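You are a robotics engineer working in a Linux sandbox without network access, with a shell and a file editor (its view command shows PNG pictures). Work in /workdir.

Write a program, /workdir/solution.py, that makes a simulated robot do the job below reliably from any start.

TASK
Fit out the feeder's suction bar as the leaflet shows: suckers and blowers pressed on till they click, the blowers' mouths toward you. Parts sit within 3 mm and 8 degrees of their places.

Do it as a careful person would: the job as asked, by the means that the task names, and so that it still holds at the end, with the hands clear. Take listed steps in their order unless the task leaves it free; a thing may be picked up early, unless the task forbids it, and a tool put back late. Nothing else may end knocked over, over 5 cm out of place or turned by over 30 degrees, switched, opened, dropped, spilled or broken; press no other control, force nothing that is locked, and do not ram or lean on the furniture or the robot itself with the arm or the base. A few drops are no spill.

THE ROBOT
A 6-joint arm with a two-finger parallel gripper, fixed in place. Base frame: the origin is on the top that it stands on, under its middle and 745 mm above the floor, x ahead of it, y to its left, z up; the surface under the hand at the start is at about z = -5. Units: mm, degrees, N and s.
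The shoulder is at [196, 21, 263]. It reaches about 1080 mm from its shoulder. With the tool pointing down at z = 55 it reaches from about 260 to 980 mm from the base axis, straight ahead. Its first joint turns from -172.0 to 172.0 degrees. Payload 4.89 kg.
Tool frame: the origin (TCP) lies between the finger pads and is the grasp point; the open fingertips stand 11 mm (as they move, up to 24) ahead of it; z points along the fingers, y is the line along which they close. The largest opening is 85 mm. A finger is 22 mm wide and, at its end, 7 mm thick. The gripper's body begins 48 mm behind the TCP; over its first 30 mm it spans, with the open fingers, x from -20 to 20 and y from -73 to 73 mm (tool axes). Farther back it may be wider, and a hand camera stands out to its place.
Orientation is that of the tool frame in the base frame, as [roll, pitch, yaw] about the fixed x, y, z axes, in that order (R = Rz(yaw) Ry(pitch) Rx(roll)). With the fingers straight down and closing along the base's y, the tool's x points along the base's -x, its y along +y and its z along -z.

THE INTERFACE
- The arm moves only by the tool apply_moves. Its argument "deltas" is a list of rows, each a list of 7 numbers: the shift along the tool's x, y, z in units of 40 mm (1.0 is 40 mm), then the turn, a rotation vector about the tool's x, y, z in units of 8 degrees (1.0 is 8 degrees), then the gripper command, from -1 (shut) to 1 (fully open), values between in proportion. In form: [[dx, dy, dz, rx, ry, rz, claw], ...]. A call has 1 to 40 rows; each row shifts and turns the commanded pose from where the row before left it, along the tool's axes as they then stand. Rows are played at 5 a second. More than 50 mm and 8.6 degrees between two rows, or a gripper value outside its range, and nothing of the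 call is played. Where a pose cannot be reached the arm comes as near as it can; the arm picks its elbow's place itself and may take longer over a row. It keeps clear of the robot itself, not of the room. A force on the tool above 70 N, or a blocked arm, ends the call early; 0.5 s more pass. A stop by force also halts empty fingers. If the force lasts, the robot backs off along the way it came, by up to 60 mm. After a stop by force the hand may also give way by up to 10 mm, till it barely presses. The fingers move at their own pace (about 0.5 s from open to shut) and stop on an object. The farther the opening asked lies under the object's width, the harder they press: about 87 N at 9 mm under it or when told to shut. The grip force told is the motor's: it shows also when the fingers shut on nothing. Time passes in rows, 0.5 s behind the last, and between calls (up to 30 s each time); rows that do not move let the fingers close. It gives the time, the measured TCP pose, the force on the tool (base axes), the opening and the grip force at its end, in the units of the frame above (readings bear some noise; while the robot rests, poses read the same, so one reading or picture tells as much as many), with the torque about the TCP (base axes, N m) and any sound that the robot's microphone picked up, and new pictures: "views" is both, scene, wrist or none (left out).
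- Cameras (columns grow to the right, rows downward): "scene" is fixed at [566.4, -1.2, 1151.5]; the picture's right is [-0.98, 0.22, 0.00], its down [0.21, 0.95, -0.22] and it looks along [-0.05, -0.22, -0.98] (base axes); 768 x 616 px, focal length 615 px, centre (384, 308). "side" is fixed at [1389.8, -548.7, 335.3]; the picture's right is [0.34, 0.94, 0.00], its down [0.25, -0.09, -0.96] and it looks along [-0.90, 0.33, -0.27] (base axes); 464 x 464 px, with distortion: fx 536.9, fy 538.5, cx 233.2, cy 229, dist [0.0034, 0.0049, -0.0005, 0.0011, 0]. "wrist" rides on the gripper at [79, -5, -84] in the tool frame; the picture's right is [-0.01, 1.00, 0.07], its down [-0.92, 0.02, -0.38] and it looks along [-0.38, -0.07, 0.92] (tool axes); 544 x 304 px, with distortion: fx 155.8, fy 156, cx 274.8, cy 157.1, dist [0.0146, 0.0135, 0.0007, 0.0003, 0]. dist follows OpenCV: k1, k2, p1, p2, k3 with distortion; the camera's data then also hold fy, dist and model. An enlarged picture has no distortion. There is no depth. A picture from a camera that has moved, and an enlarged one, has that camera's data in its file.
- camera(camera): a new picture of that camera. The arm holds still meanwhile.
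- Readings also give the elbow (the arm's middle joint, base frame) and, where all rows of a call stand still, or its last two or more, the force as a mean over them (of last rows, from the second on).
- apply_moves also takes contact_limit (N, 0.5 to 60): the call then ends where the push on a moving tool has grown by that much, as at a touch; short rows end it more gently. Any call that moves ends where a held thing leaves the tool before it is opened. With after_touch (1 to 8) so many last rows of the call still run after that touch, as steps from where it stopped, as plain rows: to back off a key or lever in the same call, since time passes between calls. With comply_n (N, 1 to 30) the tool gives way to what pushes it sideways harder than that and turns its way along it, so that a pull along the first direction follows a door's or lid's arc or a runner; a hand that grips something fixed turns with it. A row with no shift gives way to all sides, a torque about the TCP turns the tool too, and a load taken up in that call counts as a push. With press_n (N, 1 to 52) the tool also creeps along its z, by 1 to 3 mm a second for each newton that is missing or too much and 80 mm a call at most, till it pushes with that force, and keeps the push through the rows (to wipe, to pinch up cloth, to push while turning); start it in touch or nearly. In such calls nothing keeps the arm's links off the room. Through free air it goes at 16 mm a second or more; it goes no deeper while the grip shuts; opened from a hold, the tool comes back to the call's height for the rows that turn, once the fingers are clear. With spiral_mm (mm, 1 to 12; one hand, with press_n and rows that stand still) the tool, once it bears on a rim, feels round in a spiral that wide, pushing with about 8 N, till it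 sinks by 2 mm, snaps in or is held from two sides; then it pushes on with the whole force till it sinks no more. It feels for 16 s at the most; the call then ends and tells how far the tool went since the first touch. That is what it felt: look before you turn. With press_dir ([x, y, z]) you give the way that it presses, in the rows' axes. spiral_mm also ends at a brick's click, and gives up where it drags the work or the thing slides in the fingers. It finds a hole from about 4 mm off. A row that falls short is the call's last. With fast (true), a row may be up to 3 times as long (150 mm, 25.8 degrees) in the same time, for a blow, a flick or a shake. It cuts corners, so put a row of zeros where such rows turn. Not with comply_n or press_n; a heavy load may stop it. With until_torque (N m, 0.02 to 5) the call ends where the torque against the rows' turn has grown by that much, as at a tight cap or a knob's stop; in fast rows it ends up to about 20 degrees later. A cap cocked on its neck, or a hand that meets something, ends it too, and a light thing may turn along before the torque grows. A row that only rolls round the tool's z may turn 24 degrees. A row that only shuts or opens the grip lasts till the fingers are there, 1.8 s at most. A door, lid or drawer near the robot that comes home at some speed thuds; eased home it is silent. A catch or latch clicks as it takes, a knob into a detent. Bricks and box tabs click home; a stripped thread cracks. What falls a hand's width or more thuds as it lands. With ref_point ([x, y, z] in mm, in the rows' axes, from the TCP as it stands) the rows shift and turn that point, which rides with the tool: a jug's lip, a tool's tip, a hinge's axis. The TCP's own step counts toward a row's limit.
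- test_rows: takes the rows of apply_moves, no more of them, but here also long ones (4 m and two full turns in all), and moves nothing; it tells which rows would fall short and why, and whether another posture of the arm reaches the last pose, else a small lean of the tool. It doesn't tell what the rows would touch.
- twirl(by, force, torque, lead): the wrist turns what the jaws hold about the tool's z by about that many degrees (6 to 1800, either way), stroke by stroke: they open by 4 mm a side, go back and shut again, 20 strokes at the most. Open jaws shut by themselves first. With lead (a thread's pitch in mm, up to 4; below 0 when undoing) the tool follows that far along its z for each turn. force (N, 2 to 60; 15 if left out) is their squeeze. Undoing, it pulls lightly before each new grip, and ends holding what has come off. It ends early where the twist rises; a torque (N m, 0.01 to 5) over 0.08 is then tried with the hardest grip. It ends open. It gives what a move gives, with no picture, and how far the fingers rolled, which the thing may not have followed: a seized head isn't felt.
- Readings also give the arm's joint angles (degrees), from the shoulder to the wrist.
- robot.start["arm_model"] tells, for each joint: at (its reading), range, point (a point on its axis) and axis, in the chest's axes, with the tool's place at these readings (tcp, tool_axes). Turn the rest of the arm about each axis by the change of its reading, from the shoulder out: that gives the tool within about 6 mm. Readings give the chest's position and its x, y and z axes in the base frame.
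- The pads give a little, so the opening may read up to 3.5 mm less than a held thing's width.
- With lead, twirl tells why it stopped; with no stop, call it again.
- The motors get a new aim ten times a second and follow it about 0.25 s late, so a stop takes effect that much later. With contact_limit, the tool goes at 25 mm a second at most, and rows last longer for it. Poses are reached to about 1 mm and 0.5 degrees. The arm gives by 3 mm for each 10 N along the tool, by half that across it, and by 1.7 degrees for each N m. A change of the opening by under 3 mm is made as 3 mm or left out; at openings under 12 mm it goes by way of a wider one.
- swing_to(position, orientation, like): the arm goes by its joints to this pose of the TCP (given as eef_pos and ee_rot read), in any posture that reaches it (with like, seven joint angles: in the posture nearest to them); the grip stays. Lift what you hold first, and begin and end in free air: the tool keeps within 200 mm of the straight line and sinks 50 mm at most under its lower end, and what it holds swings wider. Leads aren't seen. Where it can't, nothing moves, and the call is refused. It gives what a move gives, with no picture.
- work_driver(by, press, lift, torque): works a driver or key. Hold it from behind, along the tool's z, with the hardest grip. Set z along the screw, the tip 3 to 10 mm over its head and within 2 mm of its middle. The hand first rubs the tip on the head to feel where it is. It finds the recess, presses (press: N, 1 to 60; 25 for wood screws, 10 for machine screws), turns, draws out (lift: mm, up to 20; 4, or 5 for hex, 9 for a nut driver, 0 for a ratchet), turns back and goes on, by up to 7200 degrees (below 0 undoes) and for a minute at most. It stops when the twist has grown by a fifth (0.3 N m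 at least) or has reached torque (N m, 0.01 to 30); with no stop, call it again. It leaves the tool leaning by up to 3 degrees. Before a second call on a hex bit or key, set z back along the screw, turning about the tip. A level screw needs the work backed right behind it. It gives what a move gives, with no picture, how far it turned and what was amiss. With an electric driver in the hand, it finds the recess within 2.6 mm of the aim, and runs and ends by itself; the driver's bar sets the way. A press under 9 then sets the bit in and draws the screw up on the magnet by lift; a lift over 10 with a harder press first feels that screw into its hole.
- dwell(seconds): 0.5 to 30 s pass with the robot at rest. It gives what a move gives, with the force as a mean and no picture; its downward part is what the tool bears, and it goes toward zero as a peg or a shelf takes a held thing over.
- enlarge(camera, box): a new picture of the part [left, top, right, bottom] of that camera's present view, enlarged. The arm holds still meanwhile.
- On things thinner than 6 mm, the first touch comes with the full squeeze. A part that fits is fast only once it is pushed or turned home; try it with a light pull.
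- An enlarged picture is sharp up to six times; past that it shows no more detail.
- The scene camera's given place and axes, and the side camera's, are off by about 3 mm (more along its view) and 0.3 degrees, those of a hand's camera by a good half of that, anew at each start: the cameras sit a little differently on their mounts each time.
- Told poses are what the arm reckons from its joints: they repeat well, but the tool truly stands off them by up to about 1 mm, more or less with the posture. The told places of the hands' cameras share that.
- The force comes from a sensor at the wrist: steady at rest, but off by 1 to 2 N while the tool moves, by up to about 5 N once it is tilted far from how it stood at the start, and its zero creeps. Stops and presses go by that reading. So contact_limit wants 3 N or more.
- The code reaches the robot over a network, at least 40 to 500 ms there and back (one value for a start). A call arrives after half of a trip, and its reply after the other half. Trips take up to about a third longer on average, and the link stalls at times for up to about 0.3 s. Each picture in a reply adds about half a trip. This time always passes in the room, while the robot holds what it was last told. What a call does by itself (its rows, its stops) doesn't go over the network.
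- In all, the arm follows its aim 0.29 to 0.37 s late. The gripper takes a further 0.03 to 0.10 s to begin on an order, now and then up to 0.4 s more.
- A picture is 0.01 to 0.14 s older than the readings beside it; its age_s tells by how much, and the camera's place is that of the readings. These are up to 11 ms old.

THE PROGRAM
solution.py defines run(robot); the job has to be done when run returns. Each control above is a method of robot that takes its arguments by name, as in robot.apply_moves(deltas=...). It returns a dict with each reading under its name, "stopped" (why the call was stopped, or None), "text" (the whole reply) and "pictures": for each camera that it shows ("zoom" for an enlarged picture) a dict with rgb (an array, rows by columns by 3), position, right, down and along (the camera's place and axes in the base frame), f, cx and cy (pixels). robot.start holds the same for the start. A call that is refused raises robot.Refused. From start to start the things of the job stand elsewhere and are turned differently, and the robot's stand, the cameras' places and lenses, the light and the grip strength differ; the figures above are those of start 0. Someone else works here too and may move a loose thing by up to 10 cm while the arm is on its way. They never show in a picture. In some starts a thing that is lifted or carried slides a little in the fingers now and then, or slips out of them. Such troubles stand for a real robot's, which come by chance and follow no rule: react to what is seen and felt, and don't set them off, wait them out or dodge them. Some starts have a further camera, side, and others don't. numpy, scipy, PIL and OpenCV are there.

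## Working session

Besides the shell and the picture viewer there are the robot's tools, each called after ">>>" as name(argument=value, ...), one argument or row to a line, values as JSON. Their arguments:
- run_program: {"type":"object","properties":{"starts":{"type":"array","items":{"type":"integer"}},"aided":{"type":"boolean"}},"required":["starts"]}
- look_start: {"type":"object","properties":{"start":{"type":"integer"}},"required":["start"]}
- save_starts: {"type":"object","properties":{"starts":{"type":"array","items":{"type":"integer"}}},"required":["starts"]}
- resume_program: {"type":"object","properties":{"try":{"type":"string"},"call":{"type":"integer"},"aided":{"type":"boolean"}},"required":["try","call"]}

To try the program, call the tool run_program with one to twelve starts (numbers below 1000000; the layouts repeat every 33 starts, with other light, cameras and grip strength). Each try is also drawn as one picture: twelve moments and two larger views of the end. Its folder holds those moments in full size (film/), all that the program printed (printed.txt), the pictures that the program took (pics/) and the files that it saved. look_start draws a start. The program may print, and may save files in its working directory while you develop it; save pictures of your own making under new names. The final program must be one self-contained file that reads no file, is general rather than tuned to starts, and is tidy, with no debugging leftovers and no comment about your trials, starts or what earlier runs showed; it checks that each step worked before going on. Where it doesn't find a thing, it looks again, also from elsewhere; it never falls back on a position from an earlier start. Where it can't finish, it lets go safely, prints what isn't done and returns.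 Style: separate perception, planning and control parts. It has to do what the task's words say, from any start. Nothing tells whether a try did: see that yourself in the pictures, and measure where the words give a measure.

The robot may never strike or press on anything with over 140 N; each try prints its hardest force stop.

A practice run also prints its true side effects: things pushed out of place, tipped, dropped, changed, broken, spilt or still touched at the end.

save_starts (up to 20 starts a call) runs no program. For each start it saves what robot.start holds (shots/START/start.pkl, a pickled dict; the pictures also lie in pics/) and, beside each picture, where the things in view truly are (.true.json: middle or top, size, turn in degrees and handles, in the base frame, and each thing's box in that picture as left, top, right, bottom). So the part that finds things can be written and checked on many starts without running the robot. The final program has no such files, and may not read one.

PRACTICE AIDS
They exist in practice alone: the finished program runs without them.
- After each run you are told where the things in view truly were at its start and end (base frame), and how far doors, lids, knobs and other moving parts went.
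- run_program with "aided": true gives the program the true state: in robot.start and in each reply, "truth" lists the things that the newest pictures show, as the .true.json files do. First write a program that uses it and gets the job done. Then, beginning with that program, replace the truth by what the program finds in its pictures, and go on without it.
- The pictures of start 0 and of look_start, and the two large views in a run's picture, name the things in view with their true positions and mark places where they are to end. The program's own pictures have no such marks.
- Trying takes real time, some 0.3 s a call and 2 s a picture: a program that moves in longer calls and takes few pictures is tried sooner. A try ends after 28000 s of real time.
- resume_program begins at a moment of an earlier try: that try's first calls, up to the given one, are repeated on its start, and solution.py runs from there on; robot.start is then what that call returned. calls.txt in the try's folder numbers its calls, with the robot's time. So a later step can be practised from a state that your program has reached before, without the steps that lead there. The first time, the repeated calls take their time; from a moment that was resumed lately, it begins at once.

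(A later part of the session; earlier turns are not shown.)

View /tmp/m.png

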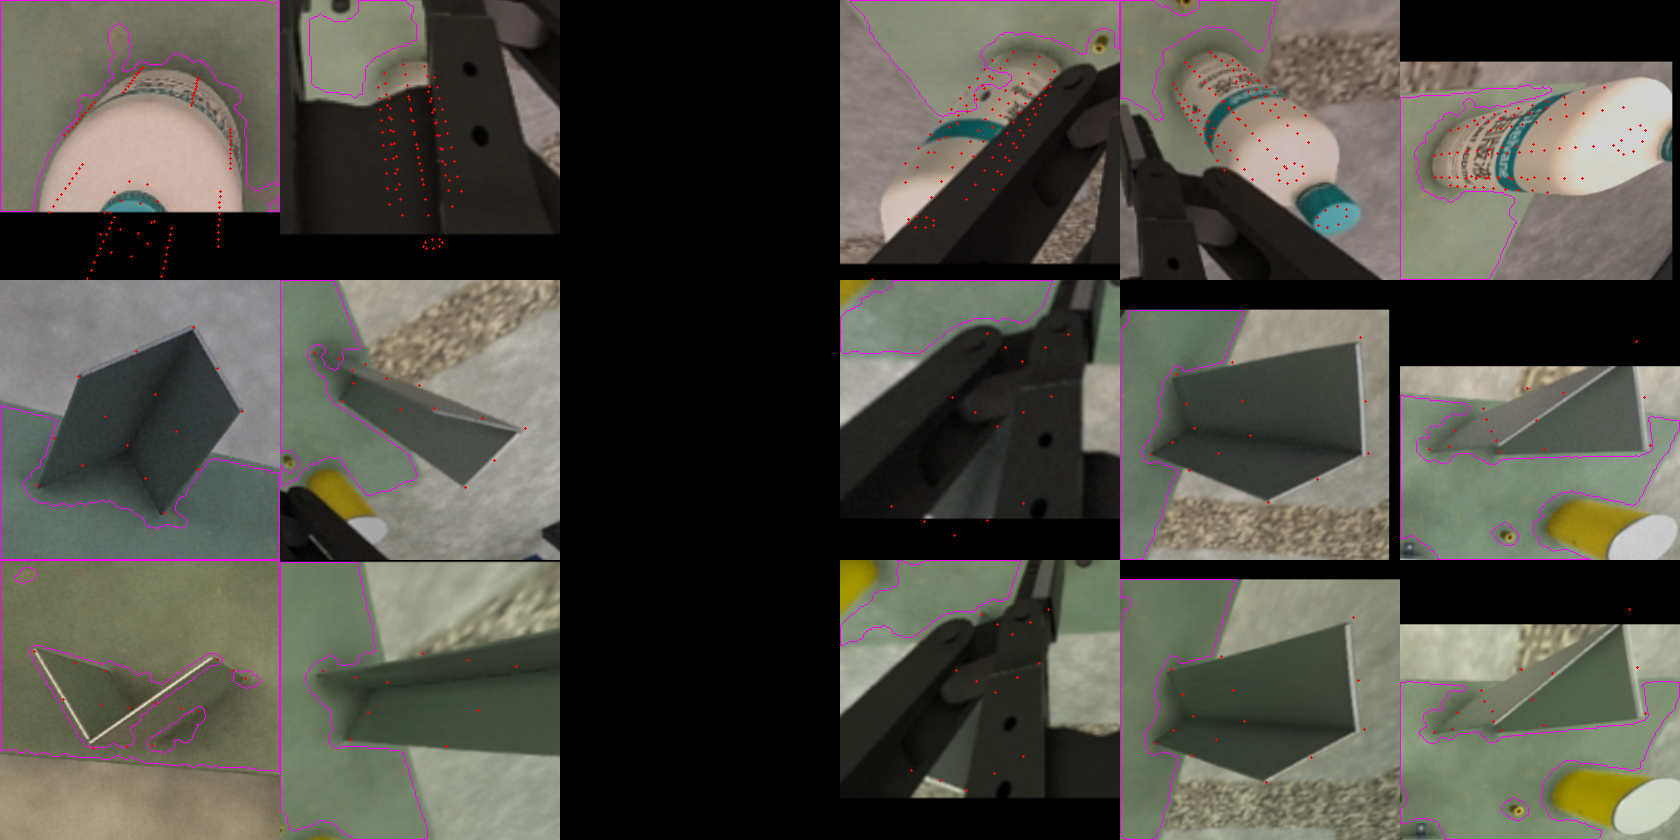

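```bash
cd /workdir; cat tools/plansim.py; cat src/32_plans.py
```

```text
# usage: plansim.py seed n mode dumps... : planner dead ends for random part poses
exec(open('tools/ld.py').read()); exec(open('tools/cases.py').read())
import time
rng=np.random.default_rng(int(sys.argv[1])); N=int(sys.argv[2]); mode=sys.argv[3]
def settle(part,w):
    best=None
    for rest in resting_poses(part.kind):
        for flip in ((0,180) if part.kind.reversible else (0,)):
            q=part.turned(part.pose[:3,0]*flip)
            m=angle_between(q.pose[2,:3],rest[2,:3]) if part.kind.has_mouth else abs(q.tilt-angle_between(rest[:3,2],Z))
            if best is None or m<best[0]: best=(m,rest,q)
    _,rest,q=best
    yaw=azimuth(q.axis) if abs(rest[2,2])<0.9 else azimuth(q.pose[:3,0])-azimuth(rest[:3,0])
    return Part.resting(part.kind,rest,np.r_[q.grip_point[:2],w.bar.bench_level],yaw,part.scale)
def play(w,kind,pose):
    steps=[]
    def go(goal,op,held=None):
        nonlocal pose
        r=route(w,pose,w.kinematics.joints(pose),goal,op,held); pose=goal
        return r is not None
    for _ in range(7):
        g=choose_grasp(w,kind,pose)
        if g is None: return steps+['NO GRASP']
        if not go(g.hover,g.opening): return steps+['NO ROUTE IN']
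        pose=plan_lift(w,g)[1][-1]; w.loose.remove(g.part)
        pl=(g.part.kind is kind and plan_seating(w,g.load,pose)[1]) or plan_set_down(w,g.load,pose)[1]
        if pl is None: return steps+['NO PLACE']
        if not go(shift(Z*pl.descent)@pl.pose,g.width,g.load.part): return steps+['NO ROUTE ON']
        pose=pl.pose@shift(-Z*HOVER); part=g.load.part.at(pl.pose@g.load.part.pose)
        if pl.seat:
            w.seated[kind,pl.seat]=part
            if kind.has_mouth:
                for _ in range(6):
                    a=w.bar.misfit(part,pl.seat)[1]
                    if abs(a)<3: break
                    s=plan_twist(w,part,a,pose)
                    if s is None: return steps+['NO TWIST']
                    part=w.seated[kind,pl.seat]=part.at(s.poses[-1]@inverse(s.poses[0])@part.pose); steps.append('tw')
                else: return steps+['TWIST LOOP']
            if plan_press(w,part.top,0 if kind.has_mouth else 20,pose,part) is None: return steps+['NO PRESS']
            return steps+['ok']
        part=settle(part,w); w.loose.append(part); steps.append('%s%d'%(part.kind.colour[:3],round(part.tilt)))
    return steps+['LOOP']
if __name__=='__main__':
  for f in sys.argv[4:]:
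    w0,D=undump(f); spots=[p.middle for p in w0.loose]; loose0=list(w0.loose); out=[]
    for i in range(N):
        w=w0; w.loose=list(loose0); w.seated={}
        kind=BLOWER if mode=='red' else LEAFLET_ORDER[rng.integers(4 if mode=='up' else 5)]
        seat_upto(w,kind); w.loose=[p for p in w.loose if p.kind is not kind]
        s=kind.seats[rng.integers(2)]; w.seated[kind,s]=Part(kind,w.bar.home(kind,s),w.bar.scale)
        R=resting_poses(kind); ri=rng.integers(2) if mode=='red' else 0 if mode=='up' else rng.integers(1,len(R))
        while True:
            c=(spots[rng.integers(len(spots))] if mode!='drop' or rng.random()<.5 else apply(w.bar.pose,(s.x*-1,0,0)))+rng.normal(0,35,3); c[2]=w.bar.bench_level
            yaw=rng.uniform(0,360); p=Part.resting(kind,R[ri],c,yaw,w.bar.scale)
            if min(t.distance(p.points).min() for t in w.parts()+w.bar.boxes+list(STAND[:2]))>(2 if mode=='drop' else 5) and min(t.distance(p.points+Z*25).min() for t in w.bar.boxes)>0 and w.height_map.distance(p.points).min()>8 and STAND_PLATE.distance(p.points+Z*70).min()>0: break
        w.loose.append(p); t=time.time(); r=play(w,kind,D['pose'])
        if r[-1]!='ok': print(f[5:-10],kind.colour,'rest',ri,'at',c[:2].round(1).tolist(),'yaw %.1f'%yaw,'bar',apply(inverse(w.bar.pose),c)[:2].round(),'taken',s.x,r,'%.0fs'%(time.time()-t),flush=True)
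        out.append((r[-1]=='ok',len(r),time.time()-t))
    print(f[5:-10],'ok %.2f steps %.1f time %.0f'%tuple(np.mean(out,0)),flush=True)
HOVER = 55.0             # the hand comes in and leaves along its fingers by this much
LIFT = 45.0              # a part goes straight up from the bench, and down to it, by this much
STAND_OFF = 25.0         # a part waits so far over its seat that the camera sees both
DRAG = 40.0              # a part is drawn so far out of a corner
LEANS = (0, -10, 10, -20, 20, -30, 30, -37, 40, 46, 52, 58)


@dataclass
class Load:
    """What the hand holds."""
    part: Part           # in tool axes
    width: float         # between the pads


@dataclass
class Grasp:
    part: Part
    pose: np.ndarray     # of the hand
    width: float
    opening: float       # on the way in
    flipped: bool = False     # a part with two like ends has the other one as its top
    skew: float = 0.0         # the jaws turn the part by this angle as they shut

    @property
    def hover(self):
        return self.pose @ shift(-Z * HOVER)

    @cached_property
    def load(self):
        part = self.part.turned(self.part.pose[:3, 0] * 180 * self.flipped)
        in_line = turn_about(part.grip_point, Z * self.skew) @ part.pose
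        return Load(part.at(inverse(self.pose) @ in_line), self.width)

    def moved_to(self, part):
        """The same grasp of a part that was seen anew, or None if that rests in another way."""
        if part.pose[2, :3] @ self.part.pose[2, :3] < 0.99:
            return None
        yaw = 0.0 if abs(part.axis[2]) > 0.9 else wrap(azimuth(part.axis) - azimuth(self.part.axis))
        swapped = part.kind.reversible and abs(yaw) > 90
        motion = shift(part.grip_point) @ turn(Z * (yaw + 180 * swapped)) @ shift(-self.part.grip_point)
        return replace(self, part=part, pose=motion @ self.pose, flipped=self.flipped != swapped)


@dataclass
class Placement:
    pose: np.ndarray     # of the hand when it lets go
    opening: float       # to let go
    descent: float       # length of the straight way down to it
    seat: Seat = None    # none on the bench


@dataclass
class Stroke:
    """Work on a part that is on the bar: the hand comes in to the first pose and leaves from the last."""
    poses: list
    opening: float


def pad_contact(held):
    """The length of a part's widest band that lies between the pads."""
    z = np.arange(0.25, held.kind.height, 0.5)
    band = apply(held.frame, z[np.interp(z, *zip(*held.kind.outline)) >= held.kind.grip[1], None] * Z)
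    return 0.5 * np.sum((np.abs(band[:, 0]) < FINGER_HALF_WIDTH - 1.5) & (band[:, 2] < FINGER_REACH - 0.5))


def mouth_gap(hand, load, opening):
    """How near the fingers come to the mouth of a blower that they take by its body."""
    if not load.part.kind.has_mouth or load.width > load.part.width:
        return np.inf
    fingers = np.vstack([hand.balls(load.width), hand.balls(opening)])[:, :3]
    way_in = Z * np.array([0, 1.7, 3.4, 10])[:, None, None]
    return load.part.mouth_distance(fingers[fingers[:, 2] > -20] - way_in).min()


def fingertip_edge(pose):
    """The middle of the lower edge of the fingertips."""
    return min(apply(pose, [(side * FINGER_HALF_WIDTH, 0, FINGER_REACH) for side in (1, -1)]), key=lambda p: p[2])


def hand_on(point, yaw, lean, floor, side=0.0, depth=8.0):
    """The hand with a point so deep between its fingertips, but no lower than a floor allows."""
    pose = hand_pose(point, yaw, lean) @ shift((side, 0, depth - FINGER_REACH))
    return shift(Z * max(floor + (1.3 if lean else 2.5) - fingertip_edge(pose)[2], 0)) @ pose


def grasps_of_standing(part, bar):
    """Costs and grasps, these without any opening to spare."""
    ahead = azimuth((part if part.kind.has_mouth else bar).pose[:3, 0])
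    for yaw, lean in itertools.product(range(0, 360, 15), LEANS):
        for side, depth in ((0, 9), (5, 9), (-5, 9), (0, 2)):
            pose = hand_on(part.grip_point, ahead + yaw, lean, part.floor, side, depth)
            cost = abs(lean - LEANS[-1] * (part.axis[2] < 0)) + 2 * abs(side) + 9 - depth
            yield cost, Grasp(part, pose, part.width, part.width)


def grasps_of_lying(part):
    """A blower on its side is best taken from mouth to back, since the hand can then lean far toward its top."""
    if part.kind.has_mouth and part.pose[2, 0] < -0.5:
        holds = [(0, apply(part.frame, Z * z), part.width, False) for z in (part.kind.grip[0], 18, 27)]
    elif part.kind.has_mouth:
        span = (MOUTH_X[1] + 1) * part.scale + part.width / 2
        head = apply(part.frame, Z * np.mean(MOUTH_Z)) + unit(part.pose[:3, 0] * (1, 1, 0)) * (span - part.width) / 2
        holds = [(0, head, span, False), (20, part.grip_point, part.width, False)]
    else:
        holds = [(abs(along), part.grip_point + part.axis * along, part.width, along < 0)
                 for along in (1, 5, -1, -5)[:4 if part.kind.reversible else 1]]
    for (cost, point, width, flipped), yaw, lean in itertools.product(holds, (0, 180), LEANS):
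        pose = hand_on(point, azimuth(part.axis) + yaw, lean, part.floor)
        yield cost + 0.2 * abs(lean), Grasp(part, pose, width, width, flipped)


def makeshift_grasps(part):
    """A lying part taken by its ends, or a blower's body at a slant. That only serves to bring it into the open."""
    length = np.ptp(part.points @ unit(part.axis * (1, 1, 0)))
    for yaw, lean, side in itertools.product((90, -90), LEANS, (0, 5, -5)):
        pose = hand_on((part.foot + part.top) / 2, azimuth(part.axis) + yaw, lean, part.floor, side)
        yield 40 + abs(lean) + abs(side), Grasp(part, pose, length, length)
    for yaw, lean, skew in itertools.product((0, 180), LEANS, (18, -18, 36, -36) * part.kind.has_mouth):
        pose = hand_on(part.grip_point, azimuth(part.axis) + skew + yaw, lean, part.floor)
        yield 40 + abs(lean) + abs(skew), Grasp(part, pose, part.width, part.width + 0.8 * abs(skew), skew=skew)


def plan_lift(world, grasp):
    """The cost and the poses of taking a grasped part away, straight up or else back along the fingers."""
    up = raised(grasp.pose, (8, 25, LIFT))
    back = up[:1] + backed_off(up[0], (18, 36, HOVER))
    return cheapest([(0, up), (5, back)],
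                    lambda poses: 0.3 * world.tightness(poses, grasp.width, grasp.load.part, grasp.part))


def grasp_cost(world, grasp):
    loads = [grasp.load, replace(grasp, skew=0).load] if grasp.skew else [grasp.load]
    if (pad_contact(grasp.load.part) < (3.5 if grasp.part.tilt > 150 else 5)
            or min(mouth_gap(world.hand, load, grasp.opening) for load in loads) < 1.2):
        return np.inf
    cost = world.tightness(backed_off(grasp.pose, (0, 12, 30, HOVER)), grasp.opening, ignore=grasp.part)
    if cost < np.inf:
        eye = apply(grasp.hover, world.hand.eye)
        hidden = np.any([thing.hides(eye, grasp.part.points) for thing in world.near(grasp.part, 80)], 0)
        cost += 40 * np.mean(hidden) + plan_lift(world, grasp)[0]
    return cost


def placement_cost(world, load, placement):
    pose = placement.pose
    cost = world.tightness(backed_off(pose, (0, 15, HOVER)), placement.opening)
    if cost < np.inf:
        cost += 0.3 * world.tightness(raised(pose, (placement.descent / 2, placement.descent)), load.width)
        neighbours = [part for (_, seat), part in world.seated.items() if seat != placement.seat]
        if gap(neighbours, np.c_[apply(pose, load.part.points), np.ones(len(load.part.points))]) < 0:
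            return np.inf
    return cost


def seat_candidates(world, load, seat):
    """Ways to bring a load down on a seat. What stays short of home slides or is pressed down."""
    kind, bar = load.part.kind, world.bar
    home, travel = bar.home(kind, seat), kind.travel * bar.scale
    hand = home @ inverse(load.part.pose)
    lean = angle_between(hand[:3, 2], -Z)
    least, most = max(bar.centre[2] + 1.5 - fingertip_edge(hand)[2], 0), travel - kind.engagement
    if least > most or lean > 68 or apply(hand, world.hand.eye)[2] < bar.centre[2] + seat.height + 10:
        return
    square = azimuth(bar.pose[:3, 0]) - azimuth(hand[:3, 1])
    spins = [(square + spin, 30 * kind.has_mouth) for spin in range(0, 360, 15)] + [(0, 0)] * kind.has_mouth
    for (spin, twisting), short in itertools.product(spins, {least, min(least + 8, most), most}):
        pose = shift(Z * short) @ home @ turn(Z * spin) @ inverse(load.part.pose)
        for spare, more in ((9, 0), (3.5, 6)):
            yield (0.6 * lean + 4 * short + twisting + more,
                   Placement(pose, load.width + spare, travel - short + STAND_OFF, seat))


def plan_seating(world, load, start=None):
    """The cost and the best way of bringing a load on a free seat."""
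    return cheapest([(cost + effort(world, start, placement.pose), placement)
                     for seat in world.free_seats(load.part.kind)
                     for cost, placement in seat_candidates(world, load, seat)],
                    lambda placement: placement_cost(world, load, placement))


def restful_leans(held):
    """Costs and leans of the hand at which a held part is near to resting, the right way up if possible."""
    def miss(rest, lean):
        up, wanted = (hand_pose(0 * Z, 0, lean) @ held.pose)[2, :3], rest[2, :3]
        if held.kind.has_mouth:
            return angle_between(up, wanted)
        return abs(angle_between(np.abs(up) if held.kind.reversible else up, Z) - angle_between(wanted, Z))

    for rest in resting_poses(held.kind):
        lean = min(range(-38, 60, 2), key=lambda lean: miss(rest, lean) + 0.1 * abs(lean))
        if miss(rest, lean) < (3 if abs(rest[2, 2]) > 0.9 else 40):
            yield 4 * angle_between(rest[:3, 2], Z) + 2 * miss(rest, lean), lean


def plan_set_down(world, load, start=None):
    """The cost and the best way of putting a load on the bench, if possible where the next grasp can seat it."""
    def room_cost(placement):
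        return placement_cost(world, load, placement)

    def room_and_retake_cost(placement):
        part, cost = load.part.at(placement.pose @ load.part.pose), 0.0
        if abs(part.axis[2]) < 0.9:
            retake = hand_on(part.top, azimuth(-part.axis), LEANS[-1], world.bar.bench_level)
            cost = world.tightness(backed_off(retake, (0, HOVER + 25)) + raised(retake, [LIFT]), 40)
        return cost if cost == np.inf else cost + room_cost(placement)

    for unrest, lean in sorted(restful_leans(load.part)):
        candidates = []
        for (crowding, spot), yaw in itertools.product(world.open_spots(), range(0, 360, 30)):
            pose = hand_pose(spot, yaw, lean) @ shift(-load.part.middle)
            lowest = min(apply(pose, load.part.points)[:, 2].min(), fingertip_edge(pose)[2] - 1.3)
            pose = shift(Z * (spot[2] - lowest)) @ pose
            candidates.append((unrest + crowding + effort(world, start, pose), Placement(pose, load.width + 8, LIFT)))
        for detour, further_cost in ((0, room_and_retake_cost), (200, room_cost)):
            cost, placement = cheapest(candidates, further_cost, 15)
            if placement:
                return cost + detour, placement
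    return np.inf, None


def plan_grasp(world, part, start, for_seat):
    """The best grasp of a part to bring it either on a seat or into the open, or None."""
    onward_costs = {}

    def further_cost(grasp):
        held = grasp.load.part
        mouth = held.pose[:3, 0] * part.kind.has_mouth
        key = (round(grasp.width), *np.round(held.middle), *np.round(held.axis * 20), *np.round(mouth * 5))
        cost = grasp_cost(world, grasp) if onward_costs.get(key, 0) < np.inf else np.inf
        if cost < np.inf and key not in onward_costs:
            onward_costs[key] = (plan_seating if for_seat else plan_set_down)(world, grasp.load)[0]
        return cost + onward_costs.get(key, 0)

    if abs(part.axis[2]) > 0.9:
        grasps = grasps_of_standing(part, world.bar)
    else:
        grasps = [*grasps_of_lying(part), *(() if for_seat else makeshift_grasps(part))]
    return cheapest([(cost + more + effort(world, start, grasp.pose), replace(grasp, opening=grasp.opening + spare))
                     for cost, grasp in grasps for spare, more in ((12, 0), (5, 8))], further_cost)[1]


def choose_grasp(world, kind, start):
    """A grasp that brings a part of this kind on a seat, or at least into the open, or that takes
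    a neighbour out of its way. None if there is no such grasp."""
    parts = sorted(world.stock(kind), key=lambda part: part.distance(start[:3, 3]))
    neighbours = [other for part in parts for other in world.loose
                  if other.kind is not kind and other.distance(part.middle) < 50]
    options = [(part, True) for part in parts] + [(part, False) for part in parts + neighbours]
    return next(filter(None, (plan_grasp(world, part, start, for_seat) for part, for_seat in options)), None)


def best_stroke(world, part, start, candidates):
    def further_cost(stroke):
        poses = stroke.poses + [pose for end in {0, len(stroke.poses) - 1}
                                for pose in backed_off(stroke.poses[end], (20, HOVER))]
        cost = world.tightness(poses, stroke.opening, ignore=part)
        if cost < np.inf and np.ptp([world.kinematics.joints(pose)[-1] for pose in poses]) > 200:
            return np.inf
        return cost

    return cheapest([(cost + effort(world, start, stroke.poses[0]), stroke) for cost, stroke in candidates],
                    further_cost)[1]


def plan_twist(world, part, angle, start):
    """A stroke that turns a blower in its hole by an angle, or by a share of it where room is short."""
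    candidates, opening = [], part.width + 7
    for yaw, lean in itertools.product((0, 180), LEANS):
        grip = hand_on(part.top - Z * 6, azimuth(part.pose[:3, 0]) + yaw, lean, -np.inf)
        if mouth_gap(world.hand, Grasp(part, grip, part.width, opening).load, opening) > 0.4:
            for share in (1, 0.5, 0.25):
                angles = np.linspace(0, angle * share, int(abs(angle) * share / 7) + 2)
                arc = [turn_about(part.middle, Z * a) @ grip for a in angles]
                candidates.append((abs(lean) + 200 * (1 - share), Stroke(arc, opening)))
    return best_stroke(world, part, start, candidates)


def fingertips_on(world, point, yaw_step):
    """Costs and poses that set the fingertips, or their lower edge if the hand leans, on a point."""
    for yaw, lean in itertools.product(range(0, 360, yaw_step), range(-36, 49, 6)):
        pose = hand_pose(point, azimuth(world.bar.pose[:3, 0]) + yaw, lean)
        yield 2 * abs(lean), pose @ shift((FINGER_HALF_WIDTH * np.sign(lean), 0, -FINGER_REACH))


def plan_press(world, point, opening, start, part=None):
    return best_stroke(world, part, start,
                       [(cost, Stroke([pose], opening)) for cost, pose in fingertips_on(world, point, 15)])


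def plan_drag(world, part, start):
    """A stroke that sets the shut fingertips on a part and draws it away from what stands next to it."""
    def room(way, things):
        return gap(things, np.c_[part.points + way, np.zeros(len(part.points))])

    things, candidates = world.near(part, 120), []
    on_axis = apply(part.frame, Z * part.kind.height * np.array([[0.5], [0.15], [0.85]]))
    for way in circle((0, 0, 0), DRAG, 16)[:, :3] @ world.bar.pose[:3, :3].T:
        if min(room(way * share, things) for share in np.linspace(0.1, 1, 8)) > min(room(0 * way, things), 0) - 1:
            rolling = np.linalg.norm(np.cross(part.axis, unit(way)))
            cost = 25 * rolling + 2 * (DRAG - min(room(way, things + [world.height_map]), DRAG))
            for k, point in enumerate(on_axis * (1, 1, 0) + Z * part.points[:, 2].max()):
                candidates += [(cost + more + 10 * (k > 0), Stroke([pose, shift(way / 2) @ pose, shift(way) @ pose], 0))
                               for more, pose in fingertips_on(world, point, 45)]
    return best_stroke(world, part, start, candidates)
```

```bash
cd /workdir; cat src/44_job.py; cat src/40_arm.py
```

```text
class Fitter:
    """Does the handling, one checked step at a time."""
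    MOST_STEPS, MOST_REPEATS = 50, 7     # for the two parts of one kind, and of one and the same setback
    SECURE_SHARE = 0.7                   # of its kind's engagement, at which a part stays on its seat
    DAB_PATTERN = np.vstack([circle((0, 0, 0), 1.3 * ring, max(6 * ring, 1))[:, :3] for ring in range(3)])

    def __init__(self, arm, scout):
        self.arm, self.scout, self.world = arm, scout, arm.world
        self.pressed = set()     # (kind, seat) of the parts that clicked or bore the hardest press
        self.misses = 0          # of the seat, with the present load

    def fit(self, kind):
        """Fit both parts of a kind. Each round does what the state of the work calls for."""
        setbacks = []
        for _ in range(self.MOST_STEPS):
            try:
                unfinished = [seat for seat in kind.seats if self.fault(kind, seat)]
                begun = [seat for seat in unfinished if (kind, seat) in self.world.seated]
                if self.arm.load:
                    self._deliver(kind)
                elif begun:
                    self._finish(kind, begun[0])
                elif unfinished:
                    self._fetch(kind)
                else:
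                    return
            except Setback as setback:
                print(f"{kind.name}: {setback}")
                setbacks.append(str(setback))
                if setbacks.count(str(setback)) == self.MOST_REPEATS:
                    break
                if isinstance(setback, NoRoom) and not self.arm.load:
                    self.scout.refine_map()
        raise Setback(f"gave up on the {kind.name}s")

    def review(self, kind):
        """Look at the fitted parts of a kind from a new side, and put right what later work has disturbed."""
        for seat in kind.seats:
            part = self.scout.inspect(kind, seat, from_here=False)
            log('review', kind.colour, part and 'height %.1f angle %.1f' % self.world.bar.misfit(part, seat), err(part))  #DEV
            if part is None or self.world.bar.misfit(part, seat)[0] > HEIGHT_TOLERANCE:
                self.pressed.discard((kind, seat))
        self.fit(kind)

    def fault(self, kind, seat):
        """What is still to be done for a part, or None."""
        part = self.world.seated.get((kind, seat))
        if part is None:
            return "put on"
        height, angle = self.world.bar.misfit(part, seat)
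        is_pressed = (kind, seat) in self.pressed
        if abs(angle) > MOUTH_TOLERANCE * (2 if is_pressed else 1):
            return "turned"
        if (kind.clicks or height > HEIGHT_TOLERANCE) and not is_pressed:
            return "pressed home"
        return None

    def _fetch(self, kind):
        """Take up a part of this kind, or a neighbour that is in its way."""
        arm, world = self.arm, self.world
        if not world.stock(kind):
            self.scout.take_stock([kind])
        if not world.stock(kind):
            self.scout.search_bar(kind)
        grasp = None
        for _ in range(5):
            grasp = grasp or choose_grasp(world, kind, arm.pose)
            if grasp is None:
                dump(arm)  #DEV
                return self._drag_out(kind)
            log('fetch', grasp.part.kind.colour, grasp.part.middle, 'tilt %.0f' % grasp.part.tilt, desc(grasp.pose, world.bar), 'w %.0f' % grasp.width)  #DEV
            arm.travel(grasp.hover, grasp.opening)
            planned, grasp = grasp, grasp.moved_to(self.scout.look_again(grasp.part))
            if grasp is None or grasp_cost(world, grasp) == np.inf:
                grasp = None
            elif is_near(planned.pose, grasp.pose, 8):
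                return self._grasp(grasp)
        raise Setback("no grasp stayed valid")

    def _drag_out(self, kind):
        """Draw a part that leaves no room for the fingers into the open, with their tips on top of it."""
        arm, world = self.arm, self.world
        for part in world.stock(kind)[:1]:
            part = self.scout.look_again(part, from_here=False)
            stroke = plan_drag(world, part, arm.pose)
            if stroke is None:
                self.scout.forget(part)
                continue
            log('drag', part.middle, 'by', (stroke.poses[-1] - stroke.poses[0])[:3, 3], desc(stroke.poses[0], world.bar))  #DEV
            self._come_in(stroke, 5)
            if not arm.nudge(Z * -15, 1.5, contact_limit=LIGHT_TOUCH):
                arm.nudge(Z * -2.5, rest=2)
                log('   touch', arm.position - stroke.poses[0][:3, 3], arm.force)  #DEV
                arm.nudge((stroke.poses[-1] - stroke.poses[0])[:3, 3], 3, contact_limit=FIRM_TOUCH)
                log('   dragged', arm.position - stroke.poses[0][:3, 3], arm.force)  #DEV
            arm.nudge(Z * 8)
            arm.withdraw()
            return world.loose.remove(part)
        raise NoRoom("none is in sight and within reach")

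    def _grasp(self, grasp):
        arm, world = self.arm, self.world
        lift = plan_lift(world, grasp)[1]
        if not is_near(arm.pose, grasp.hover, 12):
            arm.travel(grasp.hover, grasp.opening)
        arm.line(grasp.pose @ shift(-Z * (HOVER - 15)))
        if arm.line(grasp.pose, 4, contact_limit=LIGHT_TOUCH):
            arm.settle(grasp.pose)
        elif arm.distance_to(grasp.pose) < 3:
            log('   touched early by', arm.position - grasp.pose[:3, 3])  #DEV
            arm.nudge(Z)
        else:
            log('   touched early by', arm.position - grasp.pose[:3, 3])  #DEV
            arm.line(grasp.hover)
            raise Setback("the fingers met something on the way in")
        astray = apply(inverse(arm.pose), grasp.pose[:3, 3]) * (1, 0, 1)
        load = Load(grasp.load.part.moved(astray), grasp.width)
        arm.grip(grasp.width)
        log('   grip %.1f of %.1f, %.0f N' % (arm.opening, grasp.width, arm.grip_force), arm.force)  #DEV
        if not arm.feels(load):
            arm.set_opening(grasp.opening)
            arm.withdraw()
            raise Setback("the fingers did not get hold of it")
        arm.load, self.misses = load, 0
        world.loose.remove(grasp.part)
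        arm.follow(lift)

    def _deliver(self, kind):
        """Bring the load on a seat if it is due and can go there, or else set it down in the open."""
        arm, world = self.arm, self.world
        if not arm.feels(arm.load):
            return self._note_loss()
        due = arm.load.part.kind is kind and self.misses < 3
        self.misses += 1
        placement = (due and plan_seating(world, arm.load, arm.pose)[1]) or plan_set_down(world, arm.load, arm.pose)[1]
        if placement is None:
            raise Setback("there is no place for what the hand holds")
        log('deliver', placement.seat.x if placement.seat else 'BENCH', desc(placement.pose, world.bar), 'descent %.1f' % placement.descent)  #DEV
        arm.travel(shift(Z * placement.descent) @ placement.pose)
        if placement.seat:
            self._put_on(placement)
        else:
            self._set_down(placement)

    def _note_loss(self):
        """The load is gone. It may have fallen on its seat; otherwise it will be sought on the bench."""
        arm, kind = self.arm, self.arm.load.part.kind
        arm.load = None
        print(f"a {kind.name} slipped out of the fingers")
        for seat in self.world.free_seats(kind):
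            if np.linalg.norm((self.world.bar.home(kind, seat)[:3, 3] - fingertip_edge(arm.pose))[:2]) < 30:
                self.scout.inspect(kind, seat)
        self.scout.take_stock([kind])

    def _aim(self, placement):
        """The hand's goal for a placement, corrected by how the load and the seat appear together."""
        arm, world = self.arm, self.world
        target = placement.pose @ arm.load.part.pose
        for _ in range(3):
            offset = self.scout.look_at_load(placement.seat)
            previous, placement = placement, replace(placement, pose=target @ inverse(arm.load.part.pose))
            log('   aim: bar', offset @ world.bar.pose[:3, :3], 'hand', apply(inverse(previous.pose), placement.pose[:3, 3]), rotation_between(previous.pose, placement.pose))  #DEV
            if is_near(previous.pose, placement.pose, 2.5):
                return shift(offset) @ placement.pose
            if placement_cost(world, arm.load, placement) == np.inf:
                break
            arm.line(shift(Z * placement.descent) @ placement.pose)
        raise Setback("it has shifted in the fingers")

    def _put_on(self, placement):
        arm, seat, kind = self.arm, placement.seat, self.arm.load.part.kind
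        if kind.has_mouth:
            arm.set_opening(0)
        goal, clicks = self._aim(placement), arm.clicks
        meeting = shift(Z * (placement.descent - STAND_OFF)) @ goal
        depth = self._plug_in(meeting, goal) if kind.has_mouth else self._slip_on(meeting, goal)
        log('   depth %.1f' % depth, 'side', (arm.position - goal[:3, 3])[:2], 'F', arm.force, 'grip %.1f %.0f' % (arm.opening, arm.grip_force))  #DEV
        if depth < self.SECURE_SHARE * kind.engagement:
            arm.line(shift(Z * STAND_OFF) @ meeting, 8)
            raise Setback("it did not go on its seat")
        self._let_go(placement.opening)
        if arm.clicks > clicks:
            self.pressed.add((kind, seat))
        self._check(kind, seat)

    def _poise(self, meeting):
        """Bring the load to just over where it meets its seat. Returns whether it is still held."""
        over = shift(Z * 3) @ meeting
        if self.arm.line(over, 5, contact_limit=LIGHT_TOUCH):
            self.arm.settle(over)
        return self.arm.feels(self.arm.load)

    def _slip_on(self, meeting, goal):
        """Lower the load over its stem, feeling round if it catches. Returns how far it went on."""
        arm = self.arm
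        if self._poise(meeting):
            arm.line(goal, 2, contact_limit=FIRM_TOUCH)
        if arm.feels(arm.load) and -4 < meeting[2, 3] - arm.position[2] < self.SECURE_SHARE * arm.load.part.kind.engagement:
            log('   spiral at %.1f' % (meeting[2, 3] - arm.position[2]))  #DEV
            arm.follow([], rest=3, press_n=FIRM_TOUCH, press_dir=(-arm.pose[2, :3]).tolist(), spiral_mm=3)
        return meeting[2, 3] - arm.position[2]

    def _plug_in(self, meeting, goal):
        """Dab for the hole round where it was seen, and push the load's pin in. Returns how deep that went."""
        arm, wanted, rim = self.arm, self.arm.load.part.kind.engagement, []
        for aside in self.DAB_PATTERN:
            if not self._poise(shift(aside) @ meeting):
                break
            zero = arm.rest()
            arm.line(shift(aside) @ goal, 1.5, contact_limit=LIGHT_TOUCH)
            touch = meeting[2, 3] - arm.position[2]
            if not rim or touch > min(rim) + 1.2:
                arm.push_down(zero, HELD_PRESS + 4 * (self.misses - 1), meeting[2, 3] - wanted)
            log('   dab', aside, 'touch %.1f now %.1f' % (touch, meeting[2, 3] - arm.position[2]), 'side', (apply(arm.pose, arm.load.part.foot) - apply(goal, arm.load.part.foot))[:2])  #DEV
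            if meeting[2, 3] - arm.position[2] > self.SECURE_SHARE * wanted:
                with suppress(Setback):
                    self.scout.look_at_load()
                return self.world.bar.centre[2] - apply(arm.pose, arm.load.part.foot)[2]
            rim.append(touch)
            arm.nudge(Z * (meeting[2, 3] + 6 - arm.position[2]))
        return 0.0

    def _set_down(self, placement):
        arm = self.arm
        arm.line(placement.pose, 4, contact_limit=LIGHT_TOUCH)
        part = arm.load.part.at(arm.pose @ arm.load.part.pose)
        self._let_go(placement.opening)
        self.world.loose.append(part)
        self.scout.look_again(part)

    def _let_go(self, opening):
        self.arm.set_opening(opening)
        self.arm.load = None
        self.arm.withdraw()

    def _check(self, kind, seat):
        if self.scout.inspect(kind, seat) is None:
            self.pressed.discard((kind, seat))
            raise Setback("it does not show on its seat")
        log('   seated: height %.1f angle %.1f' % self.world.bar.misfit(self.world.seated[kind, seat], seat), err(self.world.seated[kind, seat]))  #DEV

    def _finish(self, kind, seat):
        part, fault = self.world.seated[kind, seat], self.fault(kind, seat)
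        if fault == "turned":
            self._twist(part, self.world.bar.misfit(part, seat)[1])
        elif self._press(part, seat):
            self.pressed.add((kind, seat))
        self._check(kind, seat)
        if self.fault(kind, seat) == fault:
            raise Setback(f"it is not yet fully {fault}")

    def _come_in(self, stroke, short):
        """Bring the hand to just short of a stroke's first pose."""
        if stroke is None:
            raise NoRoom("there is no room for the hand at its seat")
        self.arm.travel(stroke.poses[0] @ shift(-Z * HOVER), stroke.opening)
        goal = shift(Z * short) @ stroke.poses[0]
        if not self.arm.line(goal, 5, contact_limit=LIGHT_TOUCH):
            self.arm.withdraw()
            raise Setback("the fingers met something over its seat")
        self.arm.settle(goal)

    def _twist(self, part, angle):
        arm = self.arm
        stroke = plan_twist(self.world, part, angle, arm.pose)
        log('twist %.0f' % angle, stroke and desc(stroke.poses[0], self.world.bar))  #DEV
        self._come_in(stroke, 0)
        arm.grip(part.width)
        arm.follow(stroke.poses[1:], contact_limit=2 * FIRM_TOUCH)
        log('   twisted, grip %.1f' % arm.opening, arm.force, arm.stopped)  #DEV
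        self._let_go(stroke.opening)

    def _press(self, part, seat):
        """Press a part down with the fingertips.

        Returns whether it clicked, or bore the whole force and is as low as it should be.
        """
        arm, kind = self.arm, part.kind
        opening = 0 if kind.has_mouth else max(part.width - 11, 2 * kind.seats[0].radius + 3)
        stroke, clicks = plan_press(self.world, part.top, opening, arm.pose, part), arm.clicks
        log('press', stroke and desc(stroke.poses[0], self.world.bar))  #DEV
        self._come_in(stroke, 5)
        lowest = shift(-Z * (self.world.bar.misfit(part, seat)[0] + 7)) @ stroke.poses[0]
        borne = arm.press_home(HARDEST_PRESS if kind.clicks else 2 * FIRM_TOUCH, lowest)
        height, _ = self.world.bar.misfit(part.moved(fingertip_edge(arm.pose) - part.top), seat)
        log('   pressed: borne', borne, 'felt height %.1f' % height, 'side', (arm.pose - lowest)[:2, 3])  #DEV
        arm.nudge(Z * 6)
        arm.withdraw()
        return arm.clicks > clicks or (borne and height < HEIGHT_TOLERANCE)

    def leave(self):
        """Put down whatever is still held, and take the hand away from the work."""
        arm, world = self.arm, self.world
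        if arm.load:
            placement = plan_set_down(world, arm.load, arm.pose)[1]
            with suppress(Setback):
                if placement:
                    arm.travel(shift(Z * placement.descent) @ placement.pose)
            arm.nudge(Z * (world.bar.bench_level - arm.position[2]), 4, contact_limit=LIGHT_TOUCH)
            self._let_go(arm.load.width + 8)
        clear = viewpoint(world, arm.position * (1, 1, 0) + Z * max(arm.position[2], 250),
                          azimuth(arm.pose[:3, 1]) + 90, arm.asked_opening)
        if clear is not None:
            arm.travel(clear)


def run(robot):
    arm = Arm(robot)
    scout = Scout(arm, Cameras(robot, arm))
    fitter = Fitter(arm, scout)
    try:
        scout.survey()
        for kind in LEAFLET_ORDER:
            fitter.fit(kind)
        for kind in LEAFLET_ORDER:
            if kind.clicks:
                fitter.review(kind)
    except Setback as setback:
        print(f"stopping: {setback}")
    with suppress(Setback):
        fitter.leave()
    log('END clicks', arm.clicks, 'rss', rss())  #DEV
    undone = [f"a {kind.name} is not {fitter.fault(kind, seat)}"
              for kind in LEAFLET_ORDER for seat in kind.seats if fitter.fault(kind, seat)]
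    print("not done: " + "; ".join(undone) if undone else "the suction bar is fitted out")
# ======================================================================================
# Control
# ======================================================================================

TRAVEL_OPENING = 30.0
SQUEEZES = (6.0, 9.5)    # the fingers are asked to shut this far under a part's width
LIGHT_TOUCH, FIRM_TOUCH, HELD_PRESS, HARDEST_PRESS = 5.0, 10.0, 19.0, 76.0
STIFFNESS = 6.0          # of the arm at its stiffest, in N/mm
BRIEF_GIVE = np.array([0.3, 0.3, 0.6])     # how far a move there and back has to go for each newton, by tool axis
SAGS = (0.2, 0.16, 0.24)     # the hand's likely drift from the first joint, for each millimetre of a push
HEIGHT_TOLERANCE, MOUTH_TOLERANCE = 1.6, 2.5


class Setback(Exception):
    """A step did not work out."""


class NoRoom(Setback):
    """No way was found to do a step in the room that the map leaves."""


class Arm:
    """Moves the hand and keeps the latest readings."""
    SHIFT_UNIT, TURN_UNIT, MOST_ROWS = 40.0, 8.0, 40

    def __init__(self, robot):
        self.robot = robot
        self.asked_opening = FULL_OPENING
        self.load = None
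        self.clicks = 0
        self._read(robot.start)
        picture = robot.start["pictures"]["wrist"]
        camera = shift(picture["position"])
        camera[:3, :3] = View(picture).axes
        self.world = World(Kinematics(robot.start), Hand(inverse(self.pose) @ camera))

    def _read(self, reply):
        self.pose = shift(reply["eef_pos"])
        self.pose[:3, :3] = Rotation.from_euler("xyz", reply["ee_rot"], degrees=True).as_matrix()
        self.position = self.pose[:3, 3]
        self.joints = np.array(reply["joint angles"], float)[Kinematics.MOVING]
        self.force = np.array(reply.get("mean force", reply["wrist_force"]), float)
        self.opening, self.grip_force, self.stopped = reply["opening"], reply["gripper_force"], reply["stopped"]
        sounds = [line for line in reply["text"].splitlines() if line.startswith("heard")]
        self.clicks += any(word in line for line in sounds for word in ("snap", "click"))
        NOW[0] = reply['t']  #DEV
        if sounds or (self.stopped and 'as much as' not in self.stopped): log('   !!', sounds, (self.stopped or '')[:90])  #DEV

    def follow(self, poses, rest=0, **options):
        """Go through these poses, then rest for some rows. Returns whether nothing stopped the arm."""
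        rows = [np.r_[apply(inverse(a), b[:3, 3]) / self.SHIFT_UNIT, rotation_between(a, b) / self.TURN_UNIT]
                for a, b in zip([self.pose] + poses, poses)] + [np.zeros(6)] * rest
        rows = np.c_[rows, np.full(len(rows), 2 * self.asked_opening / FULL_OPENING - 1)].tolist()
        for first in range(0, len(rows), self.MOST_ROWS):
            try:
                self._read(self.robot.apply_moves(deltas=rows[first:first + self.MOST_ROWS], **options))
            except self.robot.Refused as refusal:
                raise Setback(f"a move was refused: {refusal}") from refusal
            if self.stopped:
                return False
        return True

    def line(self, goal, step=20.0, **options):
        return self.follow(line_of_poses(self.pose, goal, step), **options)

    def nudge(self, way, step=20.0, **options):
        return self.line(shift(way) @ self.pose, step, **options)

    def withdraw(self):
        goal = self.pose @ shift(-Z * HOVER)
        if not self.line(goal, 12):
            self.line(goal, 5, contact_limit=FIRM_TOUCH)

    def distance_to(self, pose):
        return np.linalg.norm(pose[:3, 3] - self.position)

    def settle(self, goal):
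        """Take out what the joints' friction leaves between the hand, or its load's foot, and a nearby goal."""
        point = self.load.part.foot if self.load else np.zeros(3)
        for _ in range(6):
            miss = apply(goal, point) - apply(self.pose, point)
            if np.linalg.norm(miss) < 0.3 or not self.nudge(miss, contact_limit=LIGHT_TOUCH):
                return

    def push_down(self, zero, force, floor):
        """Push down step by step, yielding sideways, up to a click, a force or a level; then ease off.

        zero is what the force reads in free air.
        """
        clicks, push = self.clicks, np.zeros(3)
        for _ in range(15):
            if self.clicks > clicks or push[2] > force or self.position[2] < floor:
                break
            if not self.nudge(np.r_[push[:2] / STIFFNESS, -1.8], rest=2):
                break
            push = self.force - zero
        log('   pushed %.0f, %.1f over floor' % (push[2], self.position[2] - floor))  #DEV
        for _ in range(8):
            if self.force[2] - zero[2] < 3 or not self.nudge((self.force - zero) / STIFFNESS, 5, rest=2):
                break

    def press_home(self, force, lowest):
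        """Touch what lies on the way to a lowest pose, and press it briefly, a little harder each time,
        up to a click or a force. Returns whether the thing bore that force.

        Under a steady push the arm would spring after a part that clicks and strike its stop;
        a brief one is already easing off by then. A pushing arm also sags outward, which would
        wedge a pin in its hole, so the pushes are aimed a little inward.
        """
        clicks, inward = self.clicks, unit((self.world.kinematics.root - self.position) * (1, 1, 0))
        for strength, sag in zip(np.arange(FIRM_TOUCH, force + 1, 3.0), itertools.cycle(SAGS)):
            if self.line(lowest, 1, contact_limit=LIGHT_TOUCH) or self.clicks > clicks:
                return False
            way = (sag * inward - Z) * strength * (self.pose[2, :3] ** 2 @ BRIEF_GIVE)
            borne = not self.follow([shift(way) @ self.pose, self.pose], rest=2)
            if borne or self.clicks > clicks:
                log('   jab %.0f' % strength)  #DEV
                return borne
        return True

    def travel(self, goal, opening=None):
        """Go to a pose by a way that is clear, an empty hand taking on some opening meanwhile."""
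        if opening is not None:
            self.asked_opening = float(opening)
        held, span = (self.load.part, self.load.width) if self.load else (None, self.asked_opening)
        poses = route(self.world, self.pose, self.joints, goal, span, held)
        if poses is None:
            dump(self, goal=goal, span=span)  #DEV
            raise NoRoom("there is no clear way for the arm")
        passed = [self.pose] + poses
        if not self.follow(poses):
            reason = self.stopped
            if self.load is None or self.feels(self.load):
                self.line(passed[max(np.argmin([self.distance_to(pose) for pose in passed]) - 2, 0)])
            raise Setback(reason)
        if self.distance_to(goal) > 5:
            raise Setback("the arm fell short of its goal")

    def rest(self):
        """Stand still for a moment; returns the mean force."""
        self.follow([], rest=3)
        return self.force

    def set_opening(self, opening):
        self.asked_opening = float(np.clip(opening, 0, FULL_OPENING))
        self.follow([], rest=3)

    def grip(self, width):
        """Shut the fingers on a part; farther if it is so soft that they hardly press it."""
        for squeeze in SQUEEZES:
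            self.set_opening(width - squeeze)
            if self.grip_force > 2.8:
                return

    def feels(self, load):
        """Whether the fingers press on something that can be this load. Rubber gives way to them."""
        return self.grip_force > 1.5 and (load.part.kind.soft or abs(self.opening - load.width) < 4)


class Cameras:
    """Takes pictures and applies the corrections found for the cameras' places."""

    def __init__(self, robot, arm):
        self.robot, self.arm, self.world = robot, arm, arm.world
        self.offsets = {"scene": np.zeros(3), "wrist": np.zeros(3)}
        self.bench_tints = {}

    def _view(self, camera, picture):
        blockers = Hand.blockers(self.arm.pose, self.arm.opening)
        if camera == "scene":
            blockers += self.world.kinematics.links(self.arm.joints)
            blockers.append(Capsule(apply(self.arm.pose, -Z * 120), apply(self.arm.pose, self.world.hand.eye), 50))
        return View(picture, self.offsets[camera], blockers, self.bench_tints.get(camera))

    def _geometry(self, camera):
        """The camera as it stands now, without a new picture."""
        picture = dict(self.robot.start["pictures"][camera])
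        if camera == "wrist":
            pose = self.arm.pose @ self.world.hand.camera_pose
            picture.update(zip(("right", "down", "along", "position"), pose[:3].T))
        return self._view(camera, picture)

    def look(self, camera):
        return self._view(camera, self.robot.camera(camera=camera)["pictures"][camera])

    def zoom(self, camera, point, radius):
        """An enlarged view that takes in a radius around a point, as far as the camera sees it."""
        view = self._geometry(camera)
        half = view.size * np.clip(radius * view.pixels_per_mm(point) / view.size.min(), 0.5 / 7, 0.5)
        middle = np.clip(view.project(point) + 0.5, half, view.size - half)
        reply = self.robot.enlarge(camera=camera, box=np.r_[middle - half, middle + half].tolist())
        TRUTH[:] = reply.get('truth') or []  #DEV
        return self._view(camera, reply["pictures"]["zoom"])
```

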